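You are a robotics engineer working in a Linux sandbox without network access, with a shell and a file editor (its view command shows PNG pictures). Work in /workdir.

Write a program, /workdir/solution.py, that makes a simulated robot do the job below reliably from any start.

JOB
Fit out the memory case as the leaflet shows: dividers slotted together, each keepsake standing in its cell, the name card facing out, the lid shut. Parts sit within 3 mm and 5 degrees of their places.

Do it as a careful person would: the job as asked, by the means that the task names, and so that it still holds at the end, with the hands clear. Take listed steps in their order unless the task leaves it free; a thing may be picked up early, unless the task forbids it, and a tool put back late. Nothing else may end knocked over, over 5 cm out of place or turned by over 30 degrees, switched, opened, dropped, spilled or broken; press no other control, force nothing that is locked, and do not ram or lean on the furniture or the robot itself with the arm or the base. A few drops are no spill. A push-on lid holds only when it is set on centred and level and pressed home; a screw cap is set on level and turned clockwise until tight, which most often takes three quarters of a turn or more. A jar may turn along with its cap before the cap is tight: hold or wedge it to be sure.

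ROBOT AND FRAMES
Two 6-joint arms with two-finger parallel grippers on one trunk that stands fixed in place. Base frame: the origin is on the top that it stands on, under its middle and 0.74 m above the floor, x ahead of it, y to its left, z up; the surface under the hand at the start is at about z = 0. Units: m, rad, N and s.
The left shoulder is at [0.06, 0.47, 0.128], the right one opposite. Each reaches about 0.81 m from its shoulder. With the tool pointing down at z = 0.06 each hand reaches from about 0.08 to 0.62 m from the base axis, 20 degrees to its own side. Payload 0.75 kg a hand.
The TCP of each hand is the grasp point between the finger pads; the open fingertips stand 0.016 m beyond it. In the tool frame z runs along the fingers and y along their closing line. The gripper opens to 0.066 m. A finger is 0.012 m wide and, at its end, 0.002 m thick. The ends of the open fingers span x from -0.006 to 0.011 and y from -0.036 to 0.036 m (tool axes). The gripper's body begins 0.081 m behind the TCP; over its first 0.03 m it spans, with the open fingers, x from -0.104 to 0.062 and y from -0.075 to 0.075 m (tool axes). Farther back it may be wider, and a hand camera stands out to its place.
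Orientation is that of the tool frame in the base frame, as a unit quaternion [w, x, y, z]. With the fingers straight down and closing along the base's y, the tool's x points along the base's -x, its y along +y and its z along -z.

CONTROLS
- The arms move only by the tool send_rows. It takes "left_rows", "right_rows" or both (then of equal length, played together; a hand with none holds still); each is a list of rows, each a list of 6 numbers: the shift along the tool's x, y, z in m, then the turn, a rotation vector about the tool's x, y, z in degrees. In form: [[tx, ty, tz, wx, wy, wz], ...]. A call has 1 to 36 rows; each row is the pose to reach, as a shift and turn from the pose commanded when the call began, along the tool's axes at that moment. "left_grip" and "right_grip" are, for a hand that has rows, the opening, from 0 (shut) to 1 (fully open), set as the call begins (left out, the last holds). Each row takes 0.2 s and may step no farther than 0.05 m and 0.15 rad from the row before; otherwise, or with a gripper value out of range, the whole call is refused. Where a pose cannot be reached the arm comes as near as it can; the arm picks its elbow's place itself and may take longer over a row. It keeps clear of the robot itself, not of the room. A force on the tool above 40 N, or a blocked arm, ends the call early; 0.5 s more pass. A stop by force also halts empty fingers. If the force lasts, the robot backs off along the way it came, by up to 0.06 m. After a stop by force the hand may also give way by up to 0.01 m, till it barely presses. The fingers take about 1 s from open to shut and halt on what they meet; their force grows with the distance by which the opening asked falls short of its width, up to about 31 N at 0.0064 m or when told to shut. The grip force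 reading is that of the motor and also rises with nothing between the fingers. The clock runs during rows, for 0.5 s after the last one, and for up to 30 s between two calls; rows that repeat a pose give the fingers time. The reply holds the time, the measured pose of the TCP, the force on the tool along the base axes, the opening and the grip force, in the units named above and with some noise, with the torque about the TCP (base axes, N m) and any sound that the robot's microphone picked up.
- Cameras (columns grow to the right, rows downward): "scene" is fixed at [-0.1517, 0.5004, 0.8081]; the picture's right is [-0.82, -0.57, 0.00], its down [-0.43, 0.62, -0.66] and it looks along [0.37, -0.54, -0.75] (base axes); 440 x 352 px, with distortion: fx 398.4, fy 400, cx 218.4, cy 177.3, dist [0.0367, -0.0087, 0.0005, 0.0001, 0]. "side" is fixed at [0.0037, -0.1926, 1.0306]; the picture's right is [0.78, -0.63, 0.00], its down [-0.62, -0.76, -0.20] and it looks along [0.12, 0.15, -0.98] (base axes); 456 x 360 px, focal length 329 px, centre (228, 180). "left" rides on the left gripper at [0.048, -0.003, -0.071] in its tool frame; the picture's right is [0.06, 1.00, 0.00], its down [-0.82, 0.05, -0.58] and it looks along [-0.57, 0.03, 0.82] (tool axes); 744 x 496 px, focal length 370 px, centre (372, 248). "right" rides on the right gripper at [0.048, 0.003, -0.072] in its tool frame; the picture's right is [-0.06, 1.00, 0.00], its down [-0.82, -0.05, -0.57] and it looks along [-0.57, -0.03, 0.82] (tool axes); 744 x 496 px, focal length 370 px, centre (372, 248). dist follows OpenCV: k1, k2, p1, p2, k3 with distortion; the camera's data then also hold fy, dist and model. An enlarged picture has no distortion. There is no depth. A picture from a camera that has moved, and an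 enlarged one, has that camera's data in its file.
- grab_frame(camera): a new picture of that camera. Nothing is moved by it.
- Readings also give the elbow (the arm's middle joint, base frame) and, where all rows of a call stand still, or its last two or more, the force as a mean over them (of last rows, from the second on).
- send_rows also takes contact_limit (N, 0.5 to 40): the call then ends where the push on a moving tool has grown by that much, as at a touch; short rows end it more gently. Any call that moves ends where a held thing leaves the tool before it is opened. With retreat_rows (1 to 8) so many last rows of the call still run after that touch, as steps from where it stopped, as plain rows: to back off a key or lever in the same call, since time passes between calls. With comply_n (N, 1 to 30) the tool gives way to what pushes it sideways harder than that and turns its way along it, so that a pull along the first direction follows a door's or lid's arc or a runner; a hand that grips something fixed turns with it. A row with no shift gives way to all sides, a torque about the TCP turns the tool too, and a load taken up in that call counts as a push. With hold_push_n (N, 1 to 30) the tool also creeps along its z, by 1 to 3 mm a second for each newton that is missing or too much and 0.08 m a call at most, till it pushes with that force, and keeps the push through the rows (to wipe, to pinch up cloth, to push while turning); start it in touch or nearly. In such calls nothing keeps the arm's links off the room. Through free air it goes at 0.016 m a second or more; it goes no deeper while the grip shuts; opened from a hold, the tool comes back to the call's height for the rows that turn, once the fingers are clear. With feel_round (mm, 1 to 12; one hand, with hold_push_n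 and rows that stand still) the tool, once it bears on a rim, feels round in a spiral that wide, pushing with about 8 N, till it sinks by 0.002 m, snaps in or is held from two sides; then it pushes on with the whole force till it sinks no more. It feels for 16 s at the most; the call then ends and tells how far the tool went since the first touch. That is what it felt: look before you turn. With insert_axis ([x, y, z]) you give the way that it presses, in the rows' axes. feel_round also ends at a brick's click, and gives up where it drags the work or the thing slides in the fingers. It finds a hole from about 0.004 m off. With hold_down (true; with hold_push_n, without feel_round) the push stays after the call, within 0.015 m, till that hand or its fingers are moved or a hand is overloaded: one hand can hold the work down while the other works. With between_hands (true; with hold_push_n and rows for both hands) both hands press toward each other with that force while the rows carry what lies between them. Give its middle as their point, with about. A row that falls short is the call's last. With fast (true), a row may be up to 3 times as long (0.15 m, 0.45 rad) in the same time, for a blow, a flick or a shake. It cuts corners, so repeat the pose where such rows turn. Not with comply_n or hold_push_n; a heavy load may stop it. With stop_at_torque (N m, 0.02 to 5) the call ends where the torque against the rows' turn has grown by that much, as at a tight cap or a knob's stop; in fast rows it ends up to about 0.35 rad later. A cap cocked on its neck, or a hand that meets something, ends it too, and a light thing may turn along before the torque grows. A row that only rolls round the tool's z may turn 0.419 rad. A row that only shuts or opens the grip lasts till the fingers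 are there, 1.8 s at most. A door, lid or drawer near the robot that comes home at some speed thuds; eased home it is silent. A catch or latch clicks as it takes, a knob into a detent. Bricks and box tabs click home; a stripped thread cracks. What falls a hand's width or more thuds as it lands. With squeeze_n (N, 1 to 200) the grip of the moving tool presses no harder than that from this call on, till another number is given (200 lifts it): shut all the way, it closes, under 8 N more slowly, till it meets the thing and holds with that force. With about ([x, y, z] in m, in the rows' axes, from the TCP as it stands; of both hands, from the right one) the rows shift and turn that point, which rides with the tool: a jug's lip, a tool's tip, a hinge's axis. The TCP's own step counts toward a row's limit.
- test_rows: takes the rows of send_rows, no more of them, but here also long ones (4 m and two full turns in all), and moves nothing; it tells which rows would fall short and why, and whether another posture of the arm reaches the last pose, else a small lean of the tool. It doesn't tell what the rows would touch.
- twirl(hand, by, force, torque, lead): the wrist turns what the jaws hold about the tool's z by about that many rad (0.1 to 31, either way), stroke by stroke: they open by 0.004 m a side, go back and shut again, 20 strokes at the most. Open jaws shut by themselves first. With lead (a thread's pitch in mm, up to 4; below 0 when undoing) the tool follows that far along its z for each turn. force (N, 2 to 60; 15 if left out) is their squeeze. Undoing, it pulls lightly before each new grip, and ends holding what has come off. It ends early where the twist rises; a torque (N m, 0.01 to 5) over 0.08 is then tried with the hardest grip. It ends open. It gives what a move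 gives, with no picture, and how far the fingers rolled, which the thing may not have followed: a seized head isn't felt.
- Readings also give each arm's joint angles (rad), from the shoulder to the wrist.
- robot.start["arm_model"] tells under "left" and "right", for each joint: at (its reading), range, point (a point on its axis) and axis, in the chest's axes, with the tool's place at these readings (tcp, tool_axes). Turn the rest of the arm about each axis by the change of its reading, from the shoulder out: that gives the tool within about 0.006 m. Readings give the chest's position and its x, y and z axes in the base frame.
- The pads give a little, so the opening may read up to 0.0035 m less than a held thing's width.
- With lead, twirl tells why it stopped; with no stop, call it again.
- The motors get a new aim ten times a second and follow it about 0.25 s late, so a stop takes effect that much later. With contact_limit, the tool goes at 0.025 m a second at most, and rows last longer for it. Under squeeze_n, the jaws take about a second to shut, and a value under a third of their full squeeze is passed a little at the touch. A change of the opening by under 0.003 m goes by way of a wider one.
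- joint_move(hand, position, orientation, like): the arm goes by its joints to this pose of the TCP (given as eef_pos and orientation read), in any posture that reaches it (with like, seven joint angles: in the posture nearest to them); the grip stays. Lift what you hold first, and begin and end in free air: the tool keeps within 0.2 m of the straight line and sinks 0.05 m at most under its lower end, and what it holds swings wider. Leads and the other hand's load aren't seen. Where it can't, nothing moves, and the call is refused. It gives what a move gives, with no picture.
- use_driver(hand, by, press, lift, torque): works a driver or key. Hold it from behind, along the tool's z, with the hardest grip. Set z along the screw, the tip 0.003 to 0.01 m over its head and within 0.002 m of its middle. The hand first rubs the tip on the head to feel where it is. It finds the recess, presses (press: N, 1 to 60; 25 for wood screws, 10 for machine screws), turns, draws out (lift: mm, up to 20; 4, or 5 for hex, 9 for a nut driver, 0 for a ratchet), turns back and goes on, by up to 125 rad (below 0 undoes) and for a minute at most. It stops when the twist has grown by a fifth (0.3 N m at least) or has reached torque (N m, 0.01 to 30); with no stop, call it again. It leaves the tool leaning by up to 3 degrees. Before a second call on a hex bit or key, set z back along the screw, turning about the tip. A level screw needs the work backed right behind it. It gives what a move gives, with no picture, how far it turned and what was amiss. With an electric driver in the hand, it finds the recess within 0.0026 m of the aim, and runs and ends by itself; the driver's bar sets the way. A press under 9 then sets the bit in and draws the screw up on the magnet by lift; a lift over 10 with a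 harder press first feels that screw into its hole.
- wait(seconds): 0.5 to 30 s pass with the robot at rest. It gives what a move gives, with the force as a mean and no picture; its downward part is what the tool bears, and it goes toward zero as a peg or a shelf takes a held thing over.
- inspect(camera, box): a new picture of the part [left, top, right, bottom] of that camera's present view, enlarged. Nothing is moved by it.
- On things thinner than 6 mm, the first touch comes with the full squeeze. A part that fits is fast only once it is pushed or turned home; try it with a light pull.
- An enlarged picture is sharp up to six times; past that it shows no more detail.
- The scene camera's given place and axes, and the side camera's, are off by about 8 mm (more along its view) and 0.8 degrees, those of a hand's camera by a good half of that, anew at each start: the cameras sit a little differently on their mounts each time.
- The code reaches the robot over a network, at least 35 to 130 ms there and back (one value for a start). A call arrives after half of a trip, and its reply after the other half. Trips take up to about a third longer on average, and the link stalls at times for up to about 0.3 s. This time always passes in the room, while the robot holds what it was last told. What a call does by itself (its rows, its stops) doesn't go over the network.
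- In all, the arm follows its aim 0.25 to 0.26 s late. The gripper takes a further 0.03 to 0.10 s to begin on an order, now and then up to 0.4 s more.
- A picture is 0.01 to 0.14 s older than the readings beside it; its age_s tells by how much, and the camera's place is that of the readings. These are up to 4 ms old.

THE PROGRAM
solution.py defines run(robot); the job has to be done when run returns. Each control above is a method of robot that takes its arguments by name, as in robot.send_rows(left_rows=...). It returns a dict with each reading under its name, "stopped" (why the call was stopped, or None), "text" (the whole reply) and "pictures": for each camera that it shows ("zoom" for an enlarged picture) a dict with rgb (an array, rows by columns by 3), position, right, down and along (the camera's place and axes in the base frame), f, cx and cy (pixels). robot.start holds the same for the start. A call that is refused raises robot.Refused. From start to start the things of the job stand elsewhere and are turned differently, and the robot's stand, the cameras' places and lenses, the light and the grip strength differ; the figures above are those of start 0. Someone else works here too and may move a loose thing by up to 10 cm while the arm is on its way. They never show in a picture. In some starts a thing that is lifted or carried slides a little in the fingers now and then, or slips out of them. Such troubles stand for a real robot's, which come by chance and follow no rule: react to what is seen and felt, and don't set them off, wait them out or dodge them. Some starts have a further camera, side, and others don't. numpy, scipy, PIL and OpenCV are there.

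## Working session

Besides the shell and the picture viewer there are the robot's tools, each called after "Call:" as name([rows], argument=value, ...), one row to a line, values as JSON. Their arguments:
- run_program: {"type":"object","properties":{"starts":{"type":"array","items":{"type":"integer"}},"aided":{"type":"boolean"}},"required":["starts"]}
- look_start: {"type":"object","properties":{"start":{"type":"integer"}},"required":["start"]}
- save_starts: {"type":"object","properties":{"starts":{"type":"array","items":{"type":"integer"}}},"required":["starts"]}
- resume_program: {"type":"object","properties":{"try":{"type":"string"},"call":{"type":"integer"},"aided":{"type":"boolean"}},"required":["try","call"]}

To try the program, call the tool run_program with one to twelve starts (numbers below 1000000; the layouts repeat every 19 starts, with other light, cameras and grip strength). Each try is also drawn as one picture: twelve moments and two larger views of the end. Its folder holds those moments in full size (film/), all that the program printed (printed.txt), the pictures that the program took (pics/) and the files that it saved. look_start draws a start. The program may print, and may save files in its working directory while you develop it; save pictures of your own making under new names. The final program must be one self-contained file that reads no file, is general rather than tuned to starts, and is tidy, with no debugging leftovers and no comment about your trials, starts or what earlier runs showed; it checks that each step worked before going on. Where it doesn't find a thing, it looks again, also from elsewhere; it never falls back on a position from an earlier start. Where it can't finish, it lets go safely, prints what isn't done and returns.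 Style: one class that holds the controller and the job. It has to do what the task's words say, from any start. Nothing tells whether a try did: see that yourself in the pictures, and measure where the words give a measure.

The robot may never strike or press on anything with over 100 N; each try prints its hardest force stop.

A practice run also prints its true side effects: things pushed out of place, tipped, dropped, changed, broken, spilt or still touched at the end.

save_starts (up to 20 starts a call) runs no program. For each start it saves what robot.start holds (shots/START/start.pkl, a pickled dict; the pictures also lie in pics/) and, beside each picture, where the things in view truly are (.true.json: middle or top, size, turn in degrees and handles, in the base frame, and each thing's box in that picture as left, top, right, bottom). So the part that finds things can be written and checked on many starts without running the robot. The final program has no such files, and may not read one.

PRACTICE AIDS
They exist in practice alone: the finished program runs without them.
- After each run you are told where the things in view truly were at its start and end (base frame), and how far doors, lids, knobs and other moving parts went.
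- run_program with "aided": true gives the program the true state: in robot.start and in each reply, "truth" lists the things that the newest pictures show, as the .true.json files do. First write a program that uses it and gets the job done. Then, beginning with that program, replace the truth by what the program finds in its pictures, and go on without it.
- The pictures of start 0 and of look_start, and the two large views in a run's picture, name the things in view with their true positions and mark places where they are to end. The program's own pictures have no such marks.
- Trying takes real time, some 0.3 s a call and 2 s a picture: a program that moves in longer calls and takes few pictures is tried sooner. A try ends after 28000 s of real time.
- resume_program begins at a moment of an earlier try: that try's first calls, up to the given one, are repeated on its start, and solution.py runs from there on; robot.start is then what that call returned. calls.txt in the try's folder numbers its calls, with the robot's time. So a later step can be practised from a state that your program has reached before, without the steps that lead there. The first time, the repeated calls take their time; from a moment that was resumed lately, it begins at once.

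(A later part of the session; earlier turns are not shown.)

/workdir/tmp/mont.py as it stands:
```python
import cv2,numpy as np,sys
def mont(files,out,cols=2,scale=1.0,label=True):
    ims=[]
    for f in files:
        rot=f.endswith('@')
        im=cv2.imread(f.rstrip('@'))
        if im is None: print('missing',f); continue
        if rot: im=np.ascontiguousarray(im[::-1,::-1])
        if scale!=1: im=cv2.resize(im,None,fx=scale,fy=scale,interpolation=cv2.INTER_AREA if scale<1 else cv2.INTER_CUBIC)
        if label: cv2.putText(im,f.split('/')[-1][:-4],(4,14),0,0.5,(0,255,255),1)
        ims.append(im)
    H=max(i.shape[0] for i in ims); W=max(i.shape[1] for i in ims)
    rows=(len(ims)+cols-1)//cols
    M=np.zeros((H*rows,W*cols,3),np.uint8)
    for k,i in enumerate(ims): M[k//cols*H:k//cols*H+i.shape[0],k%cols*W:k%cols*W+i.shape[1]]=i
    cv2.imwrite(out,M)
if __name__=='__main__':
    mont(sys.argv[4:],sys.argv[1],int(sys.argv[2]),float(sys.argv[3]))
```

```bash
cd /workdir; cat src/50_parts.py src/90_tail.py tmp/dev.py tmp/e3.py tmp/dbg.py build.py
```

```text
    # ------------------------------------------------------------ dividers and card

    def survey_board(self):
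        """Calibrates the hand cameras, finds the board and takes a first fix of both arms on it."""
        pictures = self.robot.start["pictures"]
        calibrated = {hand: self.calibrate(hand, self.make_view(hand, pictures[hand])) for hand in HANDS}
        board = self.find_board([self.hand_view(camera, picture) if camera in HANDS else self.make_view(camera, picture)
                                 for camera, picture in pictures.items()])
        self.add_body("board", board_shape(), board)
        self.add_body("case", case_shape(), board, doubt=self.case_play())
        for name, (form, stand, _) in PARTS.items():
            self.add_body(name, form, board @ stand)
        for hand in HANDS:
            side = np.sign(self.arms[hand].point[0, 1])
            self.travel(hand, self.viewpoint(hand, apply(board, [0, 0.13 * side, 0]), -25 * side, 0.08, 0.27, rise=-8))
            view = self.snap(hand)
            if not calibrated[hand]:
                self.calibrate(hand, view)
                view = self.snap(hand)
            if self.locate(view) is None:
                raise Trouble("the board is not where it seemed to be")
            self.park(hand)

    def plan_part(self, name, depth):
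        """Which hand takes a flat part, how it holds it, and the part's pose in the case."""
        part, seat = self.bodies[name], self.bodies["case"].T @ PARTS[name][2]
        options = []
        for hand in HANDS:
            for pitch in (0, 8, 14, 20, 26):
                for yaw in (90, -90):
                    for flip in (0,) if part.shape is CARD else (0, 180):
                        hold = tool((0, 0, part.shape.hi[:, 2].max() - depth), yaw, pitch) @ at(-4, 0, -15)
                        goal = seat @ at(0, 0, 0, flip)
                        postures = [self.posture(hand, raised(T @ hold, up)) for T in (part.T, goal) for up in (0, 0.055)]
                        if all(q is not None for q in postures):
                            options.append((pitch / 10 + max(abs(q[5]) for q in postures), len(options), hand, hold, goal))
        if not options:
            raise Trouble(f"no hand can take the {name} to its place")
        return min(options)[2:]

    def take_part(self, hand, name, hold):
        part, arm = self.bodies[name], self.arms[hand]
        self.travel(hand, raised(part.T @ hold, 0.04))
        view = self.look(hand, {name: spread(1, 0.7)})
        if view.support is None or view.support[name][0] < 0.5:
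            raise Trouble(f"the {name} is not in its stand")
        arm.grip = 0.3
        self.move(hand, raised(part.T @ hold, 0.026), **{hand + "_grip": arm.grip})
        self.settle(hand, raised(part.T @ hold, 0.026), 2 * MM)
        self.move(hand, part.T @ hold, speed=0.012)
        self.settle(hand, part.T @ hold)
        width = self.set_grip(hand, 0)
        grasp = inv(self.where(hand)) @ part.T
        print("   grasp", width, self.now[hand + "_grasp_force"], mm(delta(grasp, inv(hold))))
        arm.held, part.grasp, part.sure = name, grasp, False
        self.move(hand, raised(self.where(hand), 0.02), speed=0.008, free=False)

    def watch(self, hand, name, doubt):
        """The other hand looks at the part that this hand holds. True if the part was seen."""
        part = self.bodies[name]
        corners = [[x, y, z] for x, y, z in np.array(np.meshgrid([-0.09, 0.09], [-0.12, 0.12], [0.01, 0.06])).reshape(3, -1).T]
        view = self.look(OTHER[hand], {name: doubt}, apply(self.bodies["case"].T, corners))
        if view.support is None or view.support[name][0] < 0.5:
            return False
        if self.arms[hand].held:
            part.grasp = inv(self.where(hand)) @ part.T
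        return True

    def misfit(self, name, goal):
        """How far a flat part is from its goal: sideways at its worse end, lengthwise, and its lowest corner's height."""
        form, T = self.bodies[name].shape, inv(goal) @ self.bodies[name].T
        feet = np.array([[0, s * form.hi[:, 1].max(), form.lo[:, 2].min()] for s in SIGNS])
        off = apply(T, feet) - feet
        print("      ", (off * 1000).round(1).tolist(), mm(delta(T, np.eye(4)))[3:], self.now["left_ft_force"], self.now["right_ft_force"])
        return np.abs(off[:, 0]).max(), abs(off[:, 1].mean()), off[:, 2].min()

    def lower_part(self, hand, name, goal, gates):
        part = self.bodies[name]

        def step(height, **options):
            return self.move(hand, raised(self.bodies["case"].T @ goal, height) @ inv(part.grasp), speed=0.006, **options)

        def state():
            self.watch(hand, name, part.doubt + spread(0.5, 0.5))
            return self.misfit(name, self.bodies["case"].T @ goal)
        for level, side_play, end_play in gates:
            print("   gate", level)
            for attempt in range(6):
                step(level + 2 * MM)
                side, end, height = state()
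                if side < side_play and end < end_play and abs(height - level - 2 * MM) < 1.5 * MM:
                    break
            for attempt in range(8):
                print("   push")
                step(level - 5 * MM, free=False)
                side, end, height = state()
                if height < level - 2 * MM:
                    break
        for attempt in range(4):
            print("   seat")
            step(-4 * MM, free=False)
            if state()[2] < 0.5 * MM:
                break

    def fit_part(self, name):
        gates = {id(LONG): [(38.5 * MM, 1.5 * MM, 0.4 * MM), (25.3 * MM, 0.6 * MM, 1 * MM)],
                 id(SHORT): [(38.5 * MM, 1.5 * MM, 0.4 * MM), (15 * MM, 1 * MM, 1 * MM)],
                 id(CARD): [(20.6 * MM, 0.6 * MM, 1 * MM)]}[id(self.bodies[name].shape)]
        part = self.bodies[name]
        hand, hold, goal = self.plan_part(name, 5 * MM if part.shape is CARD else 17 * MM)
        other = OTHER[hand]
        hover = raised(goal @ hold, 0.047)
        avoid = [self.hull(hand, T, self.posture(hand, T), 0.02) for T in (hover, goal @ hold)]
        self.take_part(hand, name, hold)
        self.travel(other, self.vantage(other, goal[:3, 3] + [0, 0, 0.02], avoid))
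        self.travel(hand, hover, height=hover[2, 3] + 0.008, speed=0.025)
        before = part.grasp
        print("   seen", self.watch(hand, name, spread(3, 3)), mm(delta(part.grasp, before)))
        self.lower_part(hand, name, inv(self.bodies["case"].T) @ goal, gates)
        self.arms[hand].held = None
        self.set_grip(hand, 0.016)
        self.move(hand, raised(self.where(hand), 0.05), speed=0.02)
        self.set_grip(hand, FULL_OPEN)
        self.watch(hand, name, spread(1, 1))
        self.misfit(name, goal)
        part.sure = True


def run(robot):
    MemoryCaseJob(robot).run()
import pickle, os, time, traceback
np.set_printoptions(precision=2, suppress=True, linewidth=200)
def mm(d): d = np.asarray(d); return np.r_[d[:3] * 1000, d[3:] / DEG].round(2)
def draw(v, label=''):
    im = np.clip(v.rgb[..., ::-1], 0, 255).astype(np.uint8).copy()
    cs, _ = cv2.findContours(v.hidden, cv2.RETR_LIST, cv2.CHAIN_APPROX_NONE); cv2.drawContours(im, cs, -1, (255, 0, 255), 1)
    S = getattr(v, 'samples', None)
    if S is not None:
        for p, t, ok in zip(S.uv, S.tangent, S.found):
            cv2.line(im, tuple((((p - t) + .5) * 16 - 8).astype(int)), tuple((((p + t) + .5) * 16 - 8).astype(int)), (0, 255, 0) if ok else (0, 0, 255), 1, cv2.LINE_AA, 4)
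    for P, c in getattr(v, 'marks', []):
        cv2.polylines(im, [(np.asarray(P) * 16).astype(np.int32)], True, c, 1, cv2.LINE_AA, 4)
    im = np.ascontiguousarray(im[::-1, ::-1]) if v.camera in HANDS else im
    cv2.putText(im, label, (4, 14), 0, .5, (0, 255, 255), 1)
    return im
class Counter:
    def __init__(s, robot): s.r = robot; s.start = robot.start; s.n = 0; s.Refused = robot.Refused; s.log = []
    def __getattr__(s, k):
        def f(**a):
            s.n += 1; r = getattr(s.r, k)(**a)
            if k == 'send_rows' and (r['stopped'] or 'out of reach' in r['text']):
                print(f'   [call {s.n} ended early: {r["stopped"]}', *[l for l in r['text'].split('\n') if 'reach' in l], ']')
            snd = [l for l in r['text'].split('\n') if 'sound' in l.lower() or 'heard' in l.lower()]
            if snd: print(f'   [call {s.n}]', snd)
            s.log.append((s.n, k, a, {x: y for x, y in r.items() if x != 'pictures'}))
            return r
        return f
class Dev(MemoryCaseJob):
    nv = 0; last = None
    def __init__(s, robot):
        super().__init__(Counter(robot)); s.t0 = time.time(); s.fixlog = []
    def flush(s):
        v = s.last
        if v is None: return
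        cv2.imwrite(f'v{v.number:03d}.jpg', draw(v, f'{v.number} {v.camera} call {v.call} {getattr(s, "stage", "")}'), [1, 92])
        s.last = None
    def hand_view(s, hand, picture):
        s.flush(); v = super().hand_view(hand, picture); s.nv += 1; v.number = s.nv; v.call = s.robot.n; s.last = v
        d = dict(vars(v)); d['rgb'] = cv2.imencode('.png', v.rgb.astype(np.uint8))[1]; d['hidden'] = cv2.imencode('.png', v.hidden)[1]
        pickle.dump((d, s.state()), open(f'v{v.number:03d}.pkl', 'wb'))
        return v
    def learn(s, hand, q, error, cov):
        s.fixlog.append((hand, q, error, cov, s.misreading(hand, q, True), s.arms[hand].aim, s.nv, s.arms[hand].held)); super().learn(hand, q, error, cov)
    def state(s):
        d = {k: v for k, v in vars(s).items() if k not in ('robot', 'last', 'fixlog', 'bodies', 'arms', 'now', 't0')}
        d['now'] = {k: v for k, v in s.now.items() if k != 'pictures'}
        d['bodies'] = {n: {k: v for k, v in vars(b).items() if k != 'shape'} for n, b in s.bodies.items()}
        d['arms'] = {h: {k: v for k, v in vars(a).items() if k != 'gain'} for h, a in s.arms.items()}
        return d
    def finish(s):
        s.flush(); pickle.dump((s.fixlog, s.robot.log), open('log.pkl', 'wb'))
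        print('calls', s.robot.n, 'views', s.nv, 'robot time', s.now['time'], 'real', round(time.time() - s.t0))
def run(robot):
    pickle.dump(robot.start, open('start.pkl', 'wb'))
    j = Dev(robot)
    try: main(j)
    except Exception: print(traceback.format_exc())
    j.finish()
def main(j):
    j.survey_board()
    for n in list(PARTS):
        print(n, j.robot.n); j.stage=n
        if n=='left short divider': j.park('left')
        j.fit_part(n)
import sys; sys.path.insert(0,'/workdir/tmp')
from job import *
import pickle,json,glob,time
np.set_printoptions(precision=3,suppress=True,linewidth=200)
def draw(v,S=None,z=1,gain=1.0):
    im=np.clip(v.rgb[...,::-1]*gain,0,255).astype(np.uint8)
    cs,_=cv2.findContours(v.hidden,cv2.RETR_LIST,cv2.CHAIN_APPROX_NONE); im=im.copy(); cv2.drawContours(im,cs,-1,(255,0,255),1)
    im=cv2.resize(im,None,fx=z,fy=z,interpolation=cv2.INTER_CUBIC)
    S=getattr(v,'samples',None) if S is None else S
    if S is not None:
        for p,t,ok in zip(S.uv,S.tangent,S.found):
            cv2.line(im,tuple((((p-t*1.2)+.5)*z*16-8).astype(int)),tuple((((p+t*1.2)+.5)*z*16-8).astype(int)),(0,255,0) if ok else (0,0,255),1,cv2.LINE_AA,4)
    return np.ascontiguousarray(im[::-1,::-1]) if v.camera in HANDS else im
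def sheet(ims,out,cols=3,scale=1.0):
    ims=[cv2.resize(i,None,fx=scale,fy=scale,interpolation=cv2.INTER_AREA) for i in ims]
    H=max(i.shape[0] for i in ims); W=max(i.shape[1] for i in ims); M=np.zeros((H*((len(ims)+cols-1)//cols),W*cols,3),np.uint8)
    for k,i in enumerate(ims): M[k//cols*H:k//cols*H+i.shape[0],k%cols*W:k%cols*W+i.shape[1]]=i
    cv2.imwrite(out,M)
def truth(s):
    T={}
    for f in sorted(glob.glob(f'/workdir/shots/{s}/pics/*.true.json')):
        for t in json.load(open(f))['things']: T[(t['name'],tuple(t['centre']))]=t
    return list(T.values())
def mm(d): d=np.asarray(d); return np.r_[d[:3]*1000,d[3:]/DEG].round(2)
import glob,sys
src=''.join(open(f).read() for f in sorted(glob.glob('/workdir/src/[0-9]*.py')))
open('/workdir/tmp/job.py','w').write(src)
for extra in sys.argv[1:]: src+='\n\n'+open(extra).read()
open('/workdir/solution.py','w').write(src)
```

```bash
cd /workdir; cut -c1-190 runs/010_start0/printed.txt
```

```text
far long divider 6
   grasp 0.0033 31.2 [ 1.93 -0.39  1.76  0.22  0.64 -0.15]
   seen True [ 4.37  6.15  0.35  1.03  1.47 -0.92]
   gate 0.0385
       [[1.2, 1.7, 32.1], [1.0, 1.7, 36.2]] [1.11 0.08 0.04] [6.6, -12.1, 0.3] [0.1, -4.3, -1.4]
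       [[0.6, 0.1, 36.7], [0.4, 0.1, 37.4]] [0.2  0.01 0.05] [7.9, -13.3, 0.0] [-1.3, -4.9, -0.7]
       [[-0.2, 2.2, 37.5], [-0.6, 2.2, 39.8]] [0.62 0.27 0.12] [-0.5, 1.1, -4.0] [-1.0, -3.1, -1.0]
       [[0.5, 0.8, 38.4], [-0.0, 0.8, 39.7]] [0.33 0.24 0.13] [3.4, -7.4, -1.6] [-1.0, -3.4, -0.3]
       [[-1.0, -0.6, 38.7], [-0.3, -0.6, 39.5]] [ 0.22 -0.25 -0.19] [7.1, -13.2, 0.4] [-1.1, -2.7, 0.3]
       [[-1.5, 0.1, 39.1], [-0.6, 0.1, 39.3]] [ 0.05 -0.43 -0.25] [5.7, -12.8, 0.0] [-0.3, -2.5, -0.7]
   push
       [[0.3, -1.8, 36.4], [0.6, -1.8, 34.9]] [-0.4  -0.43 -0.08] [0.5, -2.0, 2.1] [-1.0, -2.5, -0.1]
   gate 0.0253
       [[0.8, -2.8, 34.4], [1.2, -2.9, 29.2]] [-1.43 -0.48 -0.12] [0.3, -1.0, 5.1] [-1.1, -2.3, 0.0]
       [[1.0, -2.3, 34.0], [0.4, -2.4, 28.3]] [-1.55  0.01  0.17] [-6.0, 11.1, 0.1] [0.5, -2.3, -0.7]
       [[1.2, -2.0, 33.7], [-0.2, -2.2, 25.4]] [-2.25 -0.29  0.39] [-5.2, 11.0, 0.8] [-0.7, -2.4, -0.5]
       [[1.3, -1.2, 33.4], [0.5, -1.4, 23.6]] [-2.69 -0.19  0.22] [-4.4, 11.1, -0.6] [-0.3, -1.0, -0.6]
       [[1.0, -0.8, 33.5], [0.9, -1.1, 20.9]] [-3.42  0.22  0.02] [-4.3, 12.2, 0.0] [0.2, -2.1, -0.8]
       [[1.3, -0.7, 33.0], [1.3, -1.1, 20.5]] [-3.4   0.08  0.  ] [-5.5, 14.1, 0.2] [0.3, -2.1, 0.7]
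   push
       [[1.8, 0.1, 20.1], [1.2, 0.1, 21.3]] [ 0.31 -0.16  0.16] [-5.3, 17.1, 0.7] [0.1, -2.1, -0.6]
   seat
       [[1.1, -2.9, 19.9], [2.7, -3.0, 12.6]] [-2.   -1.07 -0.42] [3.3, -7.8, 15.3] [-1.2, -1.0, -0.2]
   seat
       [[2.0, -3.5, 19.8], [2.7, -3.6, 12.4]] [-2.01 -0.97 -0.17] [-2.7, 6.6, 18.1] [0.7, -0.2, 0.3]
   seat
       [[-0.7, -2.5, 21.2], [3.4, -2.8, 12.2]] [-2.45 -1.29 -1.08] [3.3, -6.4, 20.9] [0.0, -1.2, 0.3]
   seat
       [[2.4, -3.6, 20.2], [3.1, -3.7, 12.1]] [-2.18 -1.15 -0.16] [-0.5, 0.1, 20.5] [-0.4, -0.6, 0.0]
   [call 57 ended early: None left hand out of reach, approached as far as the arm can: row 1 (row 1: the arm is stretched; short by 0.0 m and 0.052 rad) ]
       [[3.2, -2.9, 31.6], [-1.4, -5.0, 2.5]] [-7.96  1.05  1.19] [-0.9, 3.5, -2.7] [-0.3, -1.2, -0.1]
near long divider 60
   grasp 0.0033 30.9 [ 6.21 -0.66 -3.72  1.13  2.35 -0.17]
   seen True [ 5.1   6.86  1.06  0.27  1.91 -0.98]
   gate 0.0385
       [[0.6, -5.8, 41.4], [1.8, -6.0, 33.6]] [-2.13 -1.09 -0.3 ] [3.7, -11.7, -0.8] [1.5, 5.4, 0.2]
       [[1.0, -0.4, 39.0], [0.2, -0.4, 35.5]] [-0.97 -0.24  0.24] [0.2, -3.0, 0.1] [1.8, 4.7, 0.2]
       [[0.0, 3.4, 36.4], [0.0, 3.4, 36.2]] [-0.04 -0.01 -0.  ] [-1.7, 5.8, 0.6] [1.7, 4.4, -0.1]
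       [[-1.4, 3.3, 34.5], [-0.9, 3.3, 35.4]] [ 0.25 -0.33 -0.12] [-3.3, 8.7, -1.5] [2.5, 3.3, 0.4]
       [[-0.5, 4.1, 33.2], [-0.4, 4.1, 35.1]] [ 0.51 -0.07 -0.03] [-3.7, 6.9, -1.0] [1.7, 4.8, -0.3]
       [[-0.4, 4.3, 32.8], [-0.6, 4.3, 35.0]] [0.6  0.05 0.06] [-2.8, 7.3, -1.3] [0.8, 3.8, -0.2]
   push
       [[2.5, -6.6, 36.5], [2.5, -6.7, 29.0]] [-2.03 -0.62  0.01] [-0.3, 1.1, 2.1] [2.2, 2.8, 0.5]
   gate 0.0253
       [[-0.0, 0.3, 31.9], [-0.9, -0.4, 15.9]] [-4.38 -0.06  0.24] [1.8, -6.0, 6.2] [1.3, 2.4, -0.2]
       [[1.2, 1.9, 30.2], [-3.7, 1.5, 18.7]] [-3.12 -0.16  1.33] [-3.0, 9.0, -0.7] [1.5, 1.4, 0.2]
       [[1.0, 2.5, 29.7], [-1.7, 2.3, 21.3]] [-2.27 -0.95  0.77] [-3.5, 10.2, 0.4] [0.4, 1.7, -0.3]
       [[0.5, 3.6, 28.9], [-2.5, 3.5, 21.5]] [-2.03 -0.29  0.8 ] [-4.0, 11.2, 0.8] [0.7, 1.4, 0.2]
       [[-5.3, 6.3, 20.8], [-2.5, 6.3, 22.1]] [ 0.35  1.39 -0.75] [-4.1, 13.2, -1.9] [1.0, 1.2, 0.2]
       [[-4.3, 5.8, 18.7], [-2.2, 5.7, 22.5]] [ 1.04  0.6  -0.57] [-4.1, 12.8, -1.5] [0.4, 1.3, -0.6]
   push
       [[-2.9, 3.3, 17.9], [-2.1, 3.3, 18.5]] [ 0.16  0.62 -0.21] [-2.8, 7.9, 9.7] [1.7, 0.8, -0.8]
   seat
       [[-3.9, 2.7, -6.2], [-1.7, 2.7, -2.0]] [ 1.14  0.11 -0.58] [-7.6, 18.1, 16.6] [0.6, 1.2, 0.0]
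       [[-4.6, 1.5, -5.7], [2.3, 1.4, -3.2]] [ 0.7   0.36 -1.88] [1.7, -6.1, -1.8] [0.1, 0.2, -0.6]
left short divider 113
   grasp 0.0033 30.6 [-0.04 -0.75 -0.34  0.05 -0.31  0.07]
   seen True [-0.8   0.84  1.3  -0.34 -0.11 -0.16]
   gate 0.0385
       [[-0.4, -0.2, 40.5], [0.5, -0.2, 40.4]] [-0.03 -0.36 -0.31] [-0.9, 3.8, -1.1] [2.0, 3.6, 0.5]
   push
       [[-1.5, 0.1, 34.8], [-0.8, 0.1, 35.3]] [ 0.16  0.05 -0.25] [-0.7, 2.4, -1.3] [1.7, 5.2, 1.3]
   gate 0.015
       [[0.8, -0.6, 30.2], [-1.7, -1.4, 15.3]] [-5.67  0.12  0.94] [-0.9, 3.0, 0.1] [1.8, 2.5, 8.9]
       [[-0.1, -0.3, 15.6], [-1.1, -0.3, 15.7]] [ 0.07 -0.21  0.35] [-1.1, 2.2, -1.6] [4.2, 10.0, 2.8]
       [[-0.2, -0.1, 15.2], [-0.8, -0.1, 16.0]] [0.27 0.06 0.2 ] [-0.5, 2.9, -1.0] [3.9, 10.1, 2.1]
       [[-0.6, -0.3, 16.8], [-0.3, -0.3, 16.8]] [-0.    0.11 -0.11] [0.4, 1.0, -0.1] [-2.4, -8.5, -1.8]
   push
       [[-0.7, 0.4, 14.7], [-0.8, 0.4, 16.0]] [0.46 0.01 0.02] [-0.7, 2.2, 0.0] [-0.9, 1.0, 10.6]
   push
       [[-1.0, 0.8, 13.3], [-1.2, 0.8, 16.4]] [ 1.18 -0.06  0.06] [-0.9, 2.1, 0.5] [0.7, 3.4, 12.3]
   push
       [[-1.0, 0.7, 13.4], [-1.7, 0.7, 16.5]] [1.19 0.14 0.25] [-0.3, 2.1, -0.9] [-0.9, -0.2, 10.4]
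   push
       [[-1.1, 0.7, 13.5], [-1.6, 0.7, 16.5]] [1.12 0.27 0.18] [-0.4, 1.8, 0.1] [-0.6, -1.3, 10.5]
   push
       [[-1.2, 0.6, 13.7], [-1.4, 0.6, 16.6]] [1.11 0.34 0.06] [1.0, 1.8, -0.2] [-3.5, -9.3, 5.4]
   push
       [[-1.3, 0.6, 14.2], [-1.5, 0.6, 16.5]] [ 0.91 -0.11  0.06] [-0.6, 2.2, 0.0] [-5.7, -12.3, 4.9]
   push
       [[-1.2, 0.8, 13.6], [-1.8, 0.8, 16.5]] [1.11 0.06 0.2 ] [-1.0, 1.2, -1.2] [1.3, 2.8, 11.9]
   push
       [[-1.2, 0.9, 13.7], [-1.8, 0.8, 16.5]] [1.06 0.36 0.23] [-0.3, 1.9, -0.1] [-0.3, -1.1, 10.6]
   seat
       [[-1.4, 0.9, 13.5], [-2.2, 0.9, 16.4]] [1.13 0.21 0.33] [0.9, 1.8, -0.8] [-1.0, -1.7, 22.8]
   seat
       [[-1.2, 0.9, 13.5], [-2.7, 0.9, 16.3]] [1.07 0.8  0.58] [0.4, 1.6, 0.2] [-1.1, -3.9, 21.3]
   seat
       [[-1.0, 0.9, 13.5], [-3.1, 0.8, 16.4]] [1.08 1.19 0.79] [1.0, 2.7, -0.7] [-4.6, -14.4, 19.3]
   seat
       [[-1.0, 0.9, 13.6], [-3.3, 0.8, 16.3]] [1.03 1.18 0.86] [0.8, 1.8, -1.0] [-4.5, -12.4, 20.1]
       [[-1.6, 1.4, 13.6], [-4.6, 1.3, 16.7]] [1.19 0.14 1.16] [-0.1, 0.8, 0.2] [0.2, 0.1, -3.5]
right short divider 166
   grasp 0.0033 30.6 [ 0.35 -0.81 -0.65  0.17 -0.08 -0.05]
   seen True [-1.17  1.23  0.35 -0.36 -0.1   0.17]
   gate 0.0385
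       [[0.6, 1.6, 40.1], [0.9, 1.6, 40.0]] [-0.03 -0.24 -0.13] [-1.5, 4.5, -1.7] [0.0, -0.2, 2.1]
       [[-0.4, -0.1, 39.6], [0.5, -0.1, 38.9]] [-0.27 -0.24 -0.36] [-1.4, 5.2, -1.7] [2.9, 5.8, 0.2]
       [[-0.7, 0.1, 38.8], [0.1, 0.1, 38.4]] [-0.16 -0.1  -0.3 ] [-0.4, 3.6, -1.0] [4.5, 9.7, -1.2]
       [[-0.6, -0.0, 39.0], [0.2, -0.0, 38.5]] [-0.18 -0.09 -0.29] [-1.8, 3.7, -0.4] [3.4, 9.2, -1.0]
       [[1.4, 1.1, 38.7], [1.1, 1.1, 39.0]] [ 0.11 -0.48  0.12] [-1.0, 4.1, -1.6] [1.7, 3.6, -1.9]
       [[0.3, 0.7, 39.9], [-0.0, 0.7, 40.2]] [0.13 0.04 0.13] [-0.2, 4.0, -0.3] [4.5, 8.0, -0.2]
   push
       [[0.3, -0.4, 34.8], [0.2, -0.4, 34.6]] [-0.07  0.06  0.04] [-1.0, 3.5, -0.3] [0.9, 1.1, 3.0]
   gate 0.015
       [[-3.0, 0.9, 21.5], [-1.9, 0.4, 33.2]] [ 4.47 -0.49 -0.44] [-0.6, 2.7, 0.7] [-2.1, -1.4, 12.0]
       [[-3.7, 1.2, 19.0], [-3.2, 0.5, 34.1]] [ 5.77 -0.18 -0.19] [-0.7, 2.5, -0.9] [-6.3, -10.4, 11.9]
       [[-4.6, 1.0, 19.3], [-3.6, 0.3, 33.9]] [ 5.55  0.4  -0.34] [-0.3, 2.8, 0.2] [-6.6, -10.2, 13.9]
       [[-5.9, 1.0, 20.2], [-2.5, 0.5, 32.4]] [ 4.65  0.55 -1.29] [0.0, 2.3, -1.1] [-6.0, -8.4, 16.6]
       [[-5.5, 0.9, 19.3], [-4.1, 0.2, 33.8]] [ 5.52  1.2  -0.46] [-0.8, 2.1, 0.8] [-5.6, -5.6, 18.2]
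       [[-7.0, 1.3, 20.4], [-1.8, 0.8, 31.4]] [ 4.2   1.5  -1.92] [-1.1, 1.8, 0.4] [-6.6, -8.1, 21.3]
   push
       [[-7.2, 1.4, 19.9], [-0.8, 0.9, 30.0]] [ 3.91  2.16 -2.36] [-0.7, 1.6, 0.1] [-8.8, -9.1, 26.5]
   push
       [[-7.7, 1.2, 19.8], [0.3, 0.7, 28.6]] [ 3.38  1.99 -2.97] [1.0, 0.9, -0.9] [-7.4, -9.1, 26.9]
   push
       [[-6.8, 1.3, 18.8], [0.1, 0.9, 28.0]] [ 3.55  2.25 -2.53] [-1.5, 0.9, -0.3] [-6.9, -10.0, 26.4]
   push
       [[-6.8, 1.5, 18.6], [0.7, 1.1, 27.1]] [ 3.32  2.04 -2.8 ] [-0.5, 1.1, -0.5] [-6.3, -8.4, 24.7]
   push
       [[-6.5, 0.6, 17.9], [-1.1, 0.2, 27.9]] [ 3.86  2.06 -1.96] [-0.1, 0.3, 0.3] [-6.7, -8.6, 24.1]
   push
       [[-6.7, 0.6, 18.5], [-0.2, 0.3, 25.8]] [ 2.82  1.84 -2.45] [-0.1, 1.1, 0.4] [-8.0, -9.2, 25.2]
   push
       [[-4.3, -1.1, 22.6], [-3.4, -1.1, 25.5]] [ 1.13  1.45 -0.32] [-0.3, 1.2, 0.3] [-8.8, -8.5, 26.2]
   push
       [[-4.2, -1.3, 24.0], [-4.5, -1.4, 25.4]] [0.54 1.3  0.15] [-1.1, 1.4, 0.3] [-5.4, -3.0, 27.4]
   seat
   [call 223 ended early: stopped in row 5 (right hand): the force on the tool passed its limit at 40 N (the readings are from after the stop); the commanded pose is now the measured one ]
       [[-5.0, -1.5, 24.6], [-6.5, -1.5, 24.3]] [-0.12  2.39  0.58] [-0.6, -2.0, 0.0] [11.0, 12.2, 1.6]
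   seat
       [[-3.8, -1.3, 24.0], [-7.5, -1.3, 24.8]] [0.29 2.78 1.41] [0.6, -0.1, 0.4] [9.5, 12.5, 29.4]
   seat
       [[-3.5, -1.0, 23.6], [-8.8, -1.1, 24.7]] [0.35 2.94 2.03] [-0.7, -0.6, 0.0] [4.1, 7.4, 28.8]
   seat
       [[-4.2, -1.1, 23.6], [-9.6, -1.2, 24.7]] [0.35 3.12 2.07] [-0.1, 0.5, 0.0] [-5.1, -3.3, 27.9]
   [call 232 ended early: None right hand out of reach, approached as far as the arm can: row 4 (row 4: joint 5 at its end (1 is at the shoulder); short by 0.008 m and 0.0 rad) ]
       [[-3.5, 0.8, 18.1], [-11.6, 0.2, 29.1]] [4.18 0.58 3.1 ] [0.4, 0.1, 0.5] [5.7, 6.3, -1.4]
name card 234
Traceback (most recent call last):
  File "solution.py", line 988, in run
    try: main(j)
         ~~~~^^^
  File "solution.py", line 998, in main
    j.fit_part(n)
    ~~~~~~~~~~^^^
  File "solution.py", line 914, in fit_part
    self.take_part(hand, name, hold)
    ~~~~~~~~~~~~~~^^^^^^^^^^^^^^^^^^
  File "solution.py", line 843, in take_part
    self.travel(hand, raised(part.T @ hold, 0.04))
    ~~~~~~~~~~~^^^^^^^^^^^^^^^^^^^^^^^^^^^^^^^^^^^
  File "solution.py", line 444, in travel
    raise Trouble(f"the {hand} hand has no clear way")
<run_path>.Trouble: the right hand has no clear way

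calls 234 views 92 robot time 250.3 real 561
```

```bash
cd /workdir; cut -c1-190 runs/010_start3/printed.txt; ls runs/010_start0 | head -20; ls runs/010_start0/film
```

```text
far long divider 6
   grasp 0.0032 33.5 [-0.49  0.32 -0.27  0.2   0.2   0.05]
   seen True [-2.43 -1.24  2.31 -0.14  0.6  -0.77]
   gate 0.0385
       [[-3.8, 0.6, 26.4], [-1.4, 0.4, 33.5]] [ 1.94  0.28 -0.65] [8.5, -15.7, -0.3] [-2.0, -5.0, -2.2]
       [[-1.0, 0.8, 27.6], [-1.5, 0.7, 31.5]] [1.07 0.25 0.13] [9.3, -15.2, -0.5] [-2.3, -5.0, -1.2]
       [[-0.8, 0.7, 31.1], [-1.2, 0.7, 34.6]] [0.94 0.38 0.12] [2.5, -6.9, -3.2] [-1.8, -3.8, -1.5]
       [[-1.6, 0.1, 37.2], [-1.1, 0.1, 37.8]] [ 0.17 -0.02 -0.15] [7.8, -15.1, 0.2] [-1.3, -2.8, -0.7]
       [[0.9, 1.5, 38.7], [-0.2, 1.4, 39.8]] [0.29 0.24 0.31] [-3.6, 5.7, -3.1] [-1.6, -3.3, -1.0]
       [[1.5, 1.3, 39.2], [0.5, 1.3, 39.9]] [0.19 0.19 0.26] [2.6, -2.6, -2.0] [-2.0, -2.1, -1.5]
   push
       [[0.3, -0.1, 34.9], [0.5, -0.1, 35.4]] [ 0.12 -0.37 -0.06] [4.2, -5.4, 2.3] [-0.3, -3.0, -1.3]
   gate 0.0253
       [[-1.4, -1.0, 27.9], [-0.8, -1.0, 27.9]] [-0.01 -0.06 -0.17] [0.6, -2.6, 2.9] [-1.8, -2.1, -0.4]
       [[0.7, 0.2, 27.2], [0.3, 0.2, 27.1]] [-0.02  0.19  0.1 ] [4.3, -8.0, 0.6] [-1.9, -2.4, -0.7]
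       [[1.4, 0.2, 24.4], [0.8, 0.2, 26.3]] [ 0.51 -0.18  0.16] [8.4, -13.5, -0.8] [-1.5, -2.6, -1.1]
       [[-0.7, 0.1, 26.4], [-0.2, 0.1, 26.5]] [ 0.03 -0.03 -0.13] [7.9, -14.2, 0.0] [-1.4, -1.5, -0.6]
       [[0.2, 1.0, 26.5], [0.8, 1.0, 26.1]] [-0.11  0.05 -0.16] [-4.3, 4.9, -2.2] [-1.8, -2.4, -0.2]
       [[0.4, 0.7, 28.8], [1.0, 0.7, 28.2]] [-0.17 -0.18 -0.16] [-6.1, 11.0, -0.6] [-1.2, -1.9, 0.2]
   push
       [[1.6, 0.2, 19.8], [0.3, 0.2, 21.9]] [ 0.57 -0.2   0.34] [0.4, -0.4, 3.2] [-1.1, -2.0, -0.8]
   seat
       [[1.8, 0.3, -1.8], [0.8, 0.3, -1.2]] [0.18 0.07 0.27] [0.3, -0.9, 4.6] [-0.1, -1.6, 0.2]
       [[1.1, -0.2, -2.2], [2.5, -0.2, -2.6]] [-0.09 -0.43 -0.38] [-4.7, 7.6, -0.9] [-0.8, -0.3, 0.5]
near long divider 52
   grasp 0.0032 33.1 [ 0.04 -0.08 -0.64  0.3  -0.25 -0.23]
   seen True [ 0.17  2.69  1.67  1.03  0.89 -0.83]
   gate 0.0385
       [[0.4, 0.5, 36.8], [-0.6, 0.4, 39.8]] [ 0.81 -0.13  0.28] [7.9, -15.4, 0.5] [2.8, 4.8, 1.5]
       [[0.0, -0.8, 41.1], [0.1, -0.8, 40.6]] [-0.15 -0.48 -0.03] [6.5, -16.1, 0.8] [1.7, 4.1, 1.1]
       [[-0.2, -0.4, 39.1], [0.2, -0.4, 39.1]] [-0.01 -0.12 -0.12] [-4.9, 7.9, 0.3] [2.7, 4.0, 0.5]
   push
       [[-0.9, -0.6, 35.3], [-0.7, -0.6, 35.0]] [-0.09  0.06 -0.05] [1.7, -3.2, 2.7] [1.7, 3.0, 1.7]
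   gate 0.0253
       [[0.2, -1.6, 32.9], [-0.5, -2.0, 20.8]] [-3.31 -0.09  0.19] [-1.0, -0.8, 4.3] [1.8, 3.2, 0.2]
       [[0.2, -1.0, 33.0], [0.7, -1.3, 21.8]] [-3.05  0.03 -0.14] [-5.2, 13.2, -0.3] [2.3, 2.4, 0.5]
       [[0.7, -2.3, 33.0], [0.4, -2.5, 22.5]] [-2.85 -0.19  0.09] [-5.5, 14.0, 0.1] [2.4, 1.8, 1.4]
       [[4.0, -1.7, 30.2], [3.2, -1.8, 26.3]] [-1.06  0.27  0.22] [-3.5, 9.5, 0.3] [1.6, 2.2, -0.4]
       [[3.5, 0.1, 27.6], [2.0, 0.1, 27.2]] [-0.11  0.38  0.41] [-2.1, 6.0, 1.7] [1.0, 2.7, -0.3]
       [[-1.1, -1.9, 34.0], [-0.8, -2.7, 16.1]] [-4.87  0.03 -0.09] [2.6, -5.6, -2.5] [0.9, 2.7, 0.7]
   push
Traceback (most recent call last):
  File "solution.py", line 988, in run
    try: main(j)
         ~~~~^^^
  File "solution.py", line 998, in main
    j.fit_part(n)
    ~~~~~~~~~~^^^
  File "solution.py", line 919, in fit_part
    self.lower_part(hand, name, inv(self.bodies["case"].T) @ goal, gates)
    ~~~~~~~~~~~~~~~^^^^^^^^^^^^^^^^^^^^^^^^^^^^^^^^^^^^^^^^^^^^^^^^^^^^^^
  File "solution.py", line 895, in lower_part
    step(level - 5 * MM, free=False)
    ~~~~^^^^^^^^^^^^^^^^^^^^^^^^^^^^
  File "solution.py", line 881, in step
    return self.move(hand, raised(self.bodies["case"].T @ goal, height) @ inv(part.grasp), speed=0.006, **options)
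           ~~~~~~~~~^^^^^^^^^^^^^^^^^^^^^^^^^^^^^^^^^^^^^^^^^^^^^^^^^^^^^^^^^^^^^^^^^^^^^^^^^^^^^^^^^^^^^^^^^^^^^^
  File "solution.py", line 364, in move
    return self.follow(hand, self.route(hand, goals, speed), **options)
                             ~~~~~~~~~~^^^^^^^^^^^^^^^^^^^^
  File "solution.py", line 334, in route
    b = self.to_read(hand, goal)
  File "solution.py", line 308, in to_read
    raise Trouble(f"the {hand} hand cannot reach there")
<run_path>.Trouble: the left hand cannot reach there

calls 82 views 34 robot time 94.2 real 170
calls.txt
film
film.png
log.pkl
pics
printed.txt
solution.py
start.pkl
v001.jpg
v001.pkl
v002.jpg
v002.pkl
v003.jpg
v003.pkl
v004.jpg
v004.pkl
v005.jpg
v005.pkl
v006.jpg
v006.pkl
00_0s.png
01_22s.png
02_39s.png
03_56s.png
04_75s.png
05_92s.png
06_109s.png
07_132s.png
08_155s.png
09_184s.png
10_220s.png
11_250s.png
```

```bash
cd /workdir; python3 tmp/mont.py tmp/a.png 2 1.0 runs/010_start3/v0{06,07,14,22,27,28}.jpg
```

```text
(no output)
```

View /workdir/tmp/a.png

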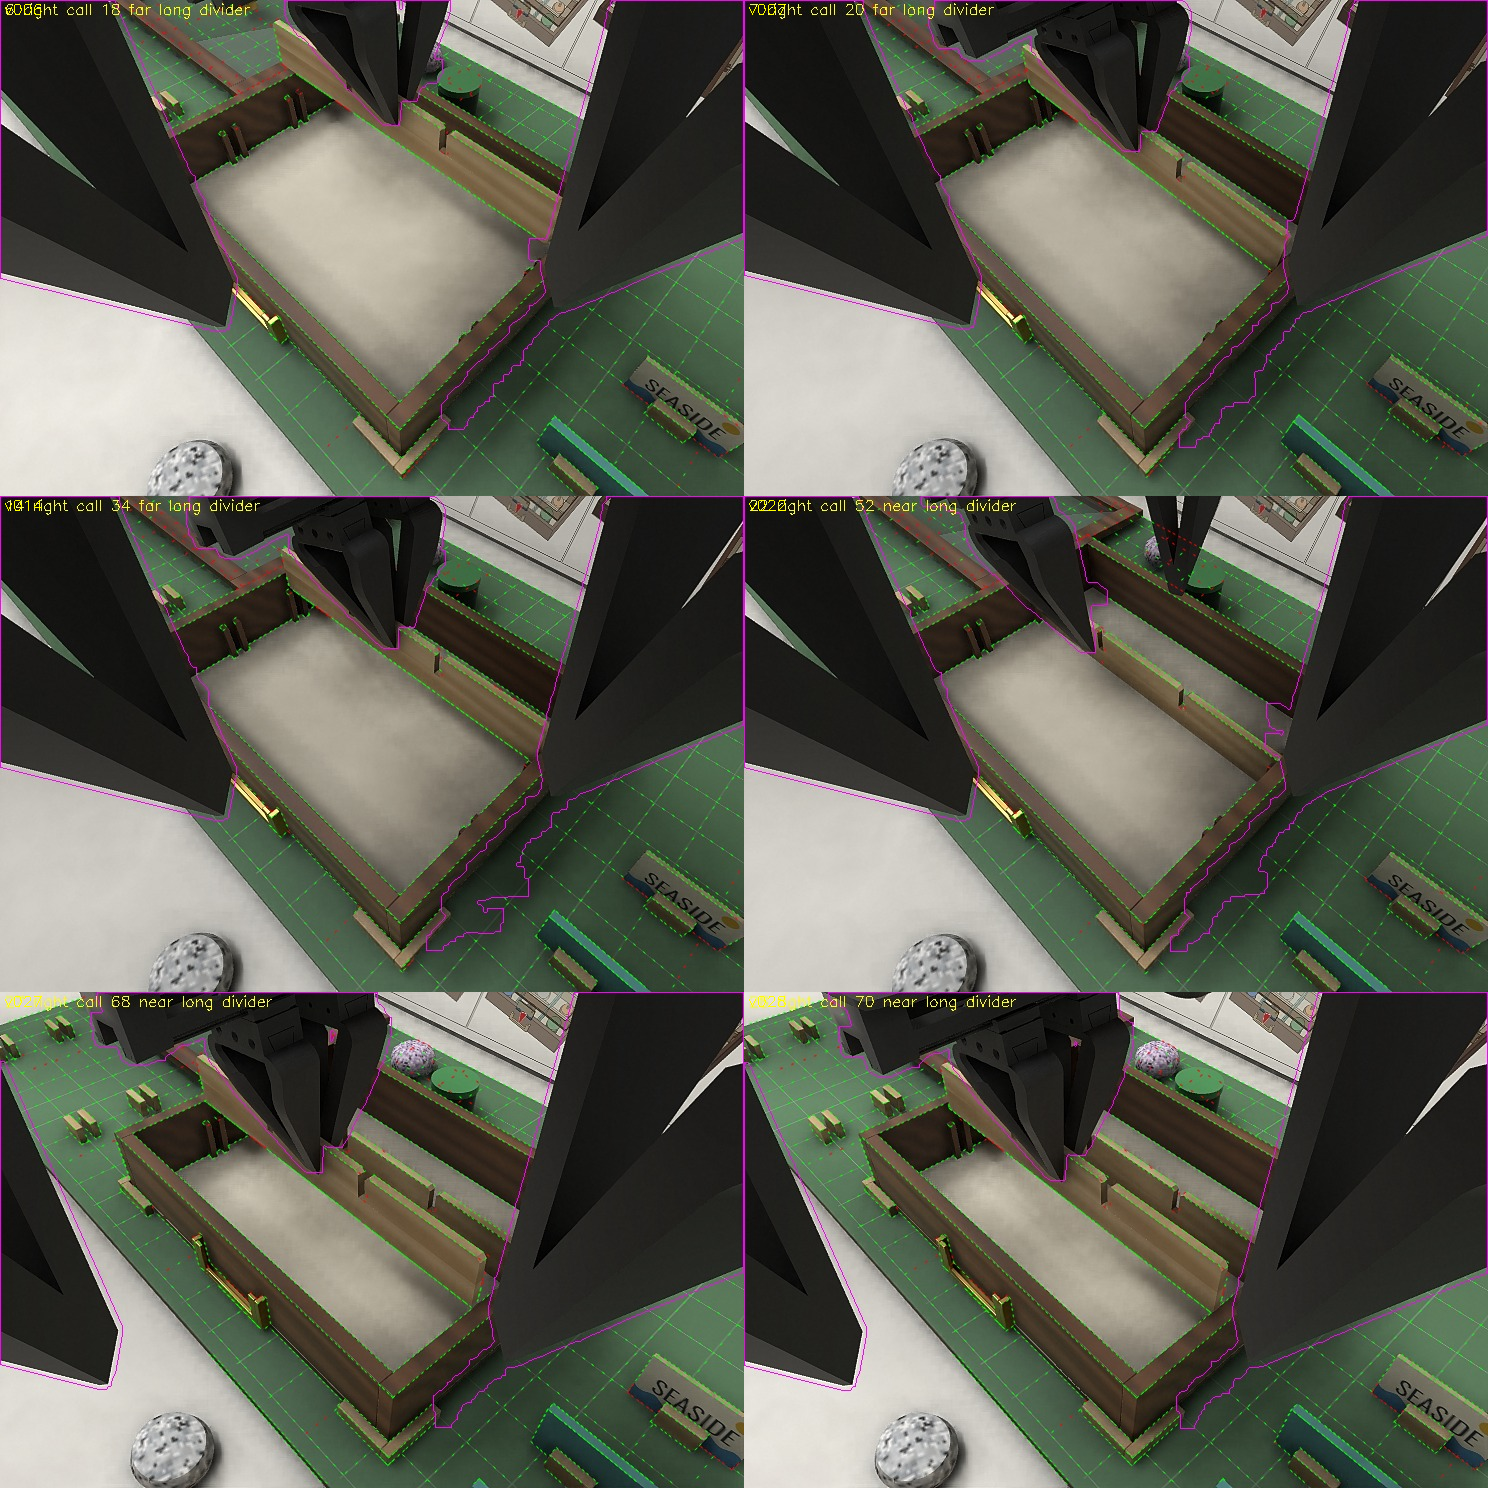

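```bash
cd /workdir; python3 tmp/mont.py tmp/a.png 2 1.0 runs/010_start0/v0{05,06,13,20,22,25}.jpg
```

```text
(no output)
```

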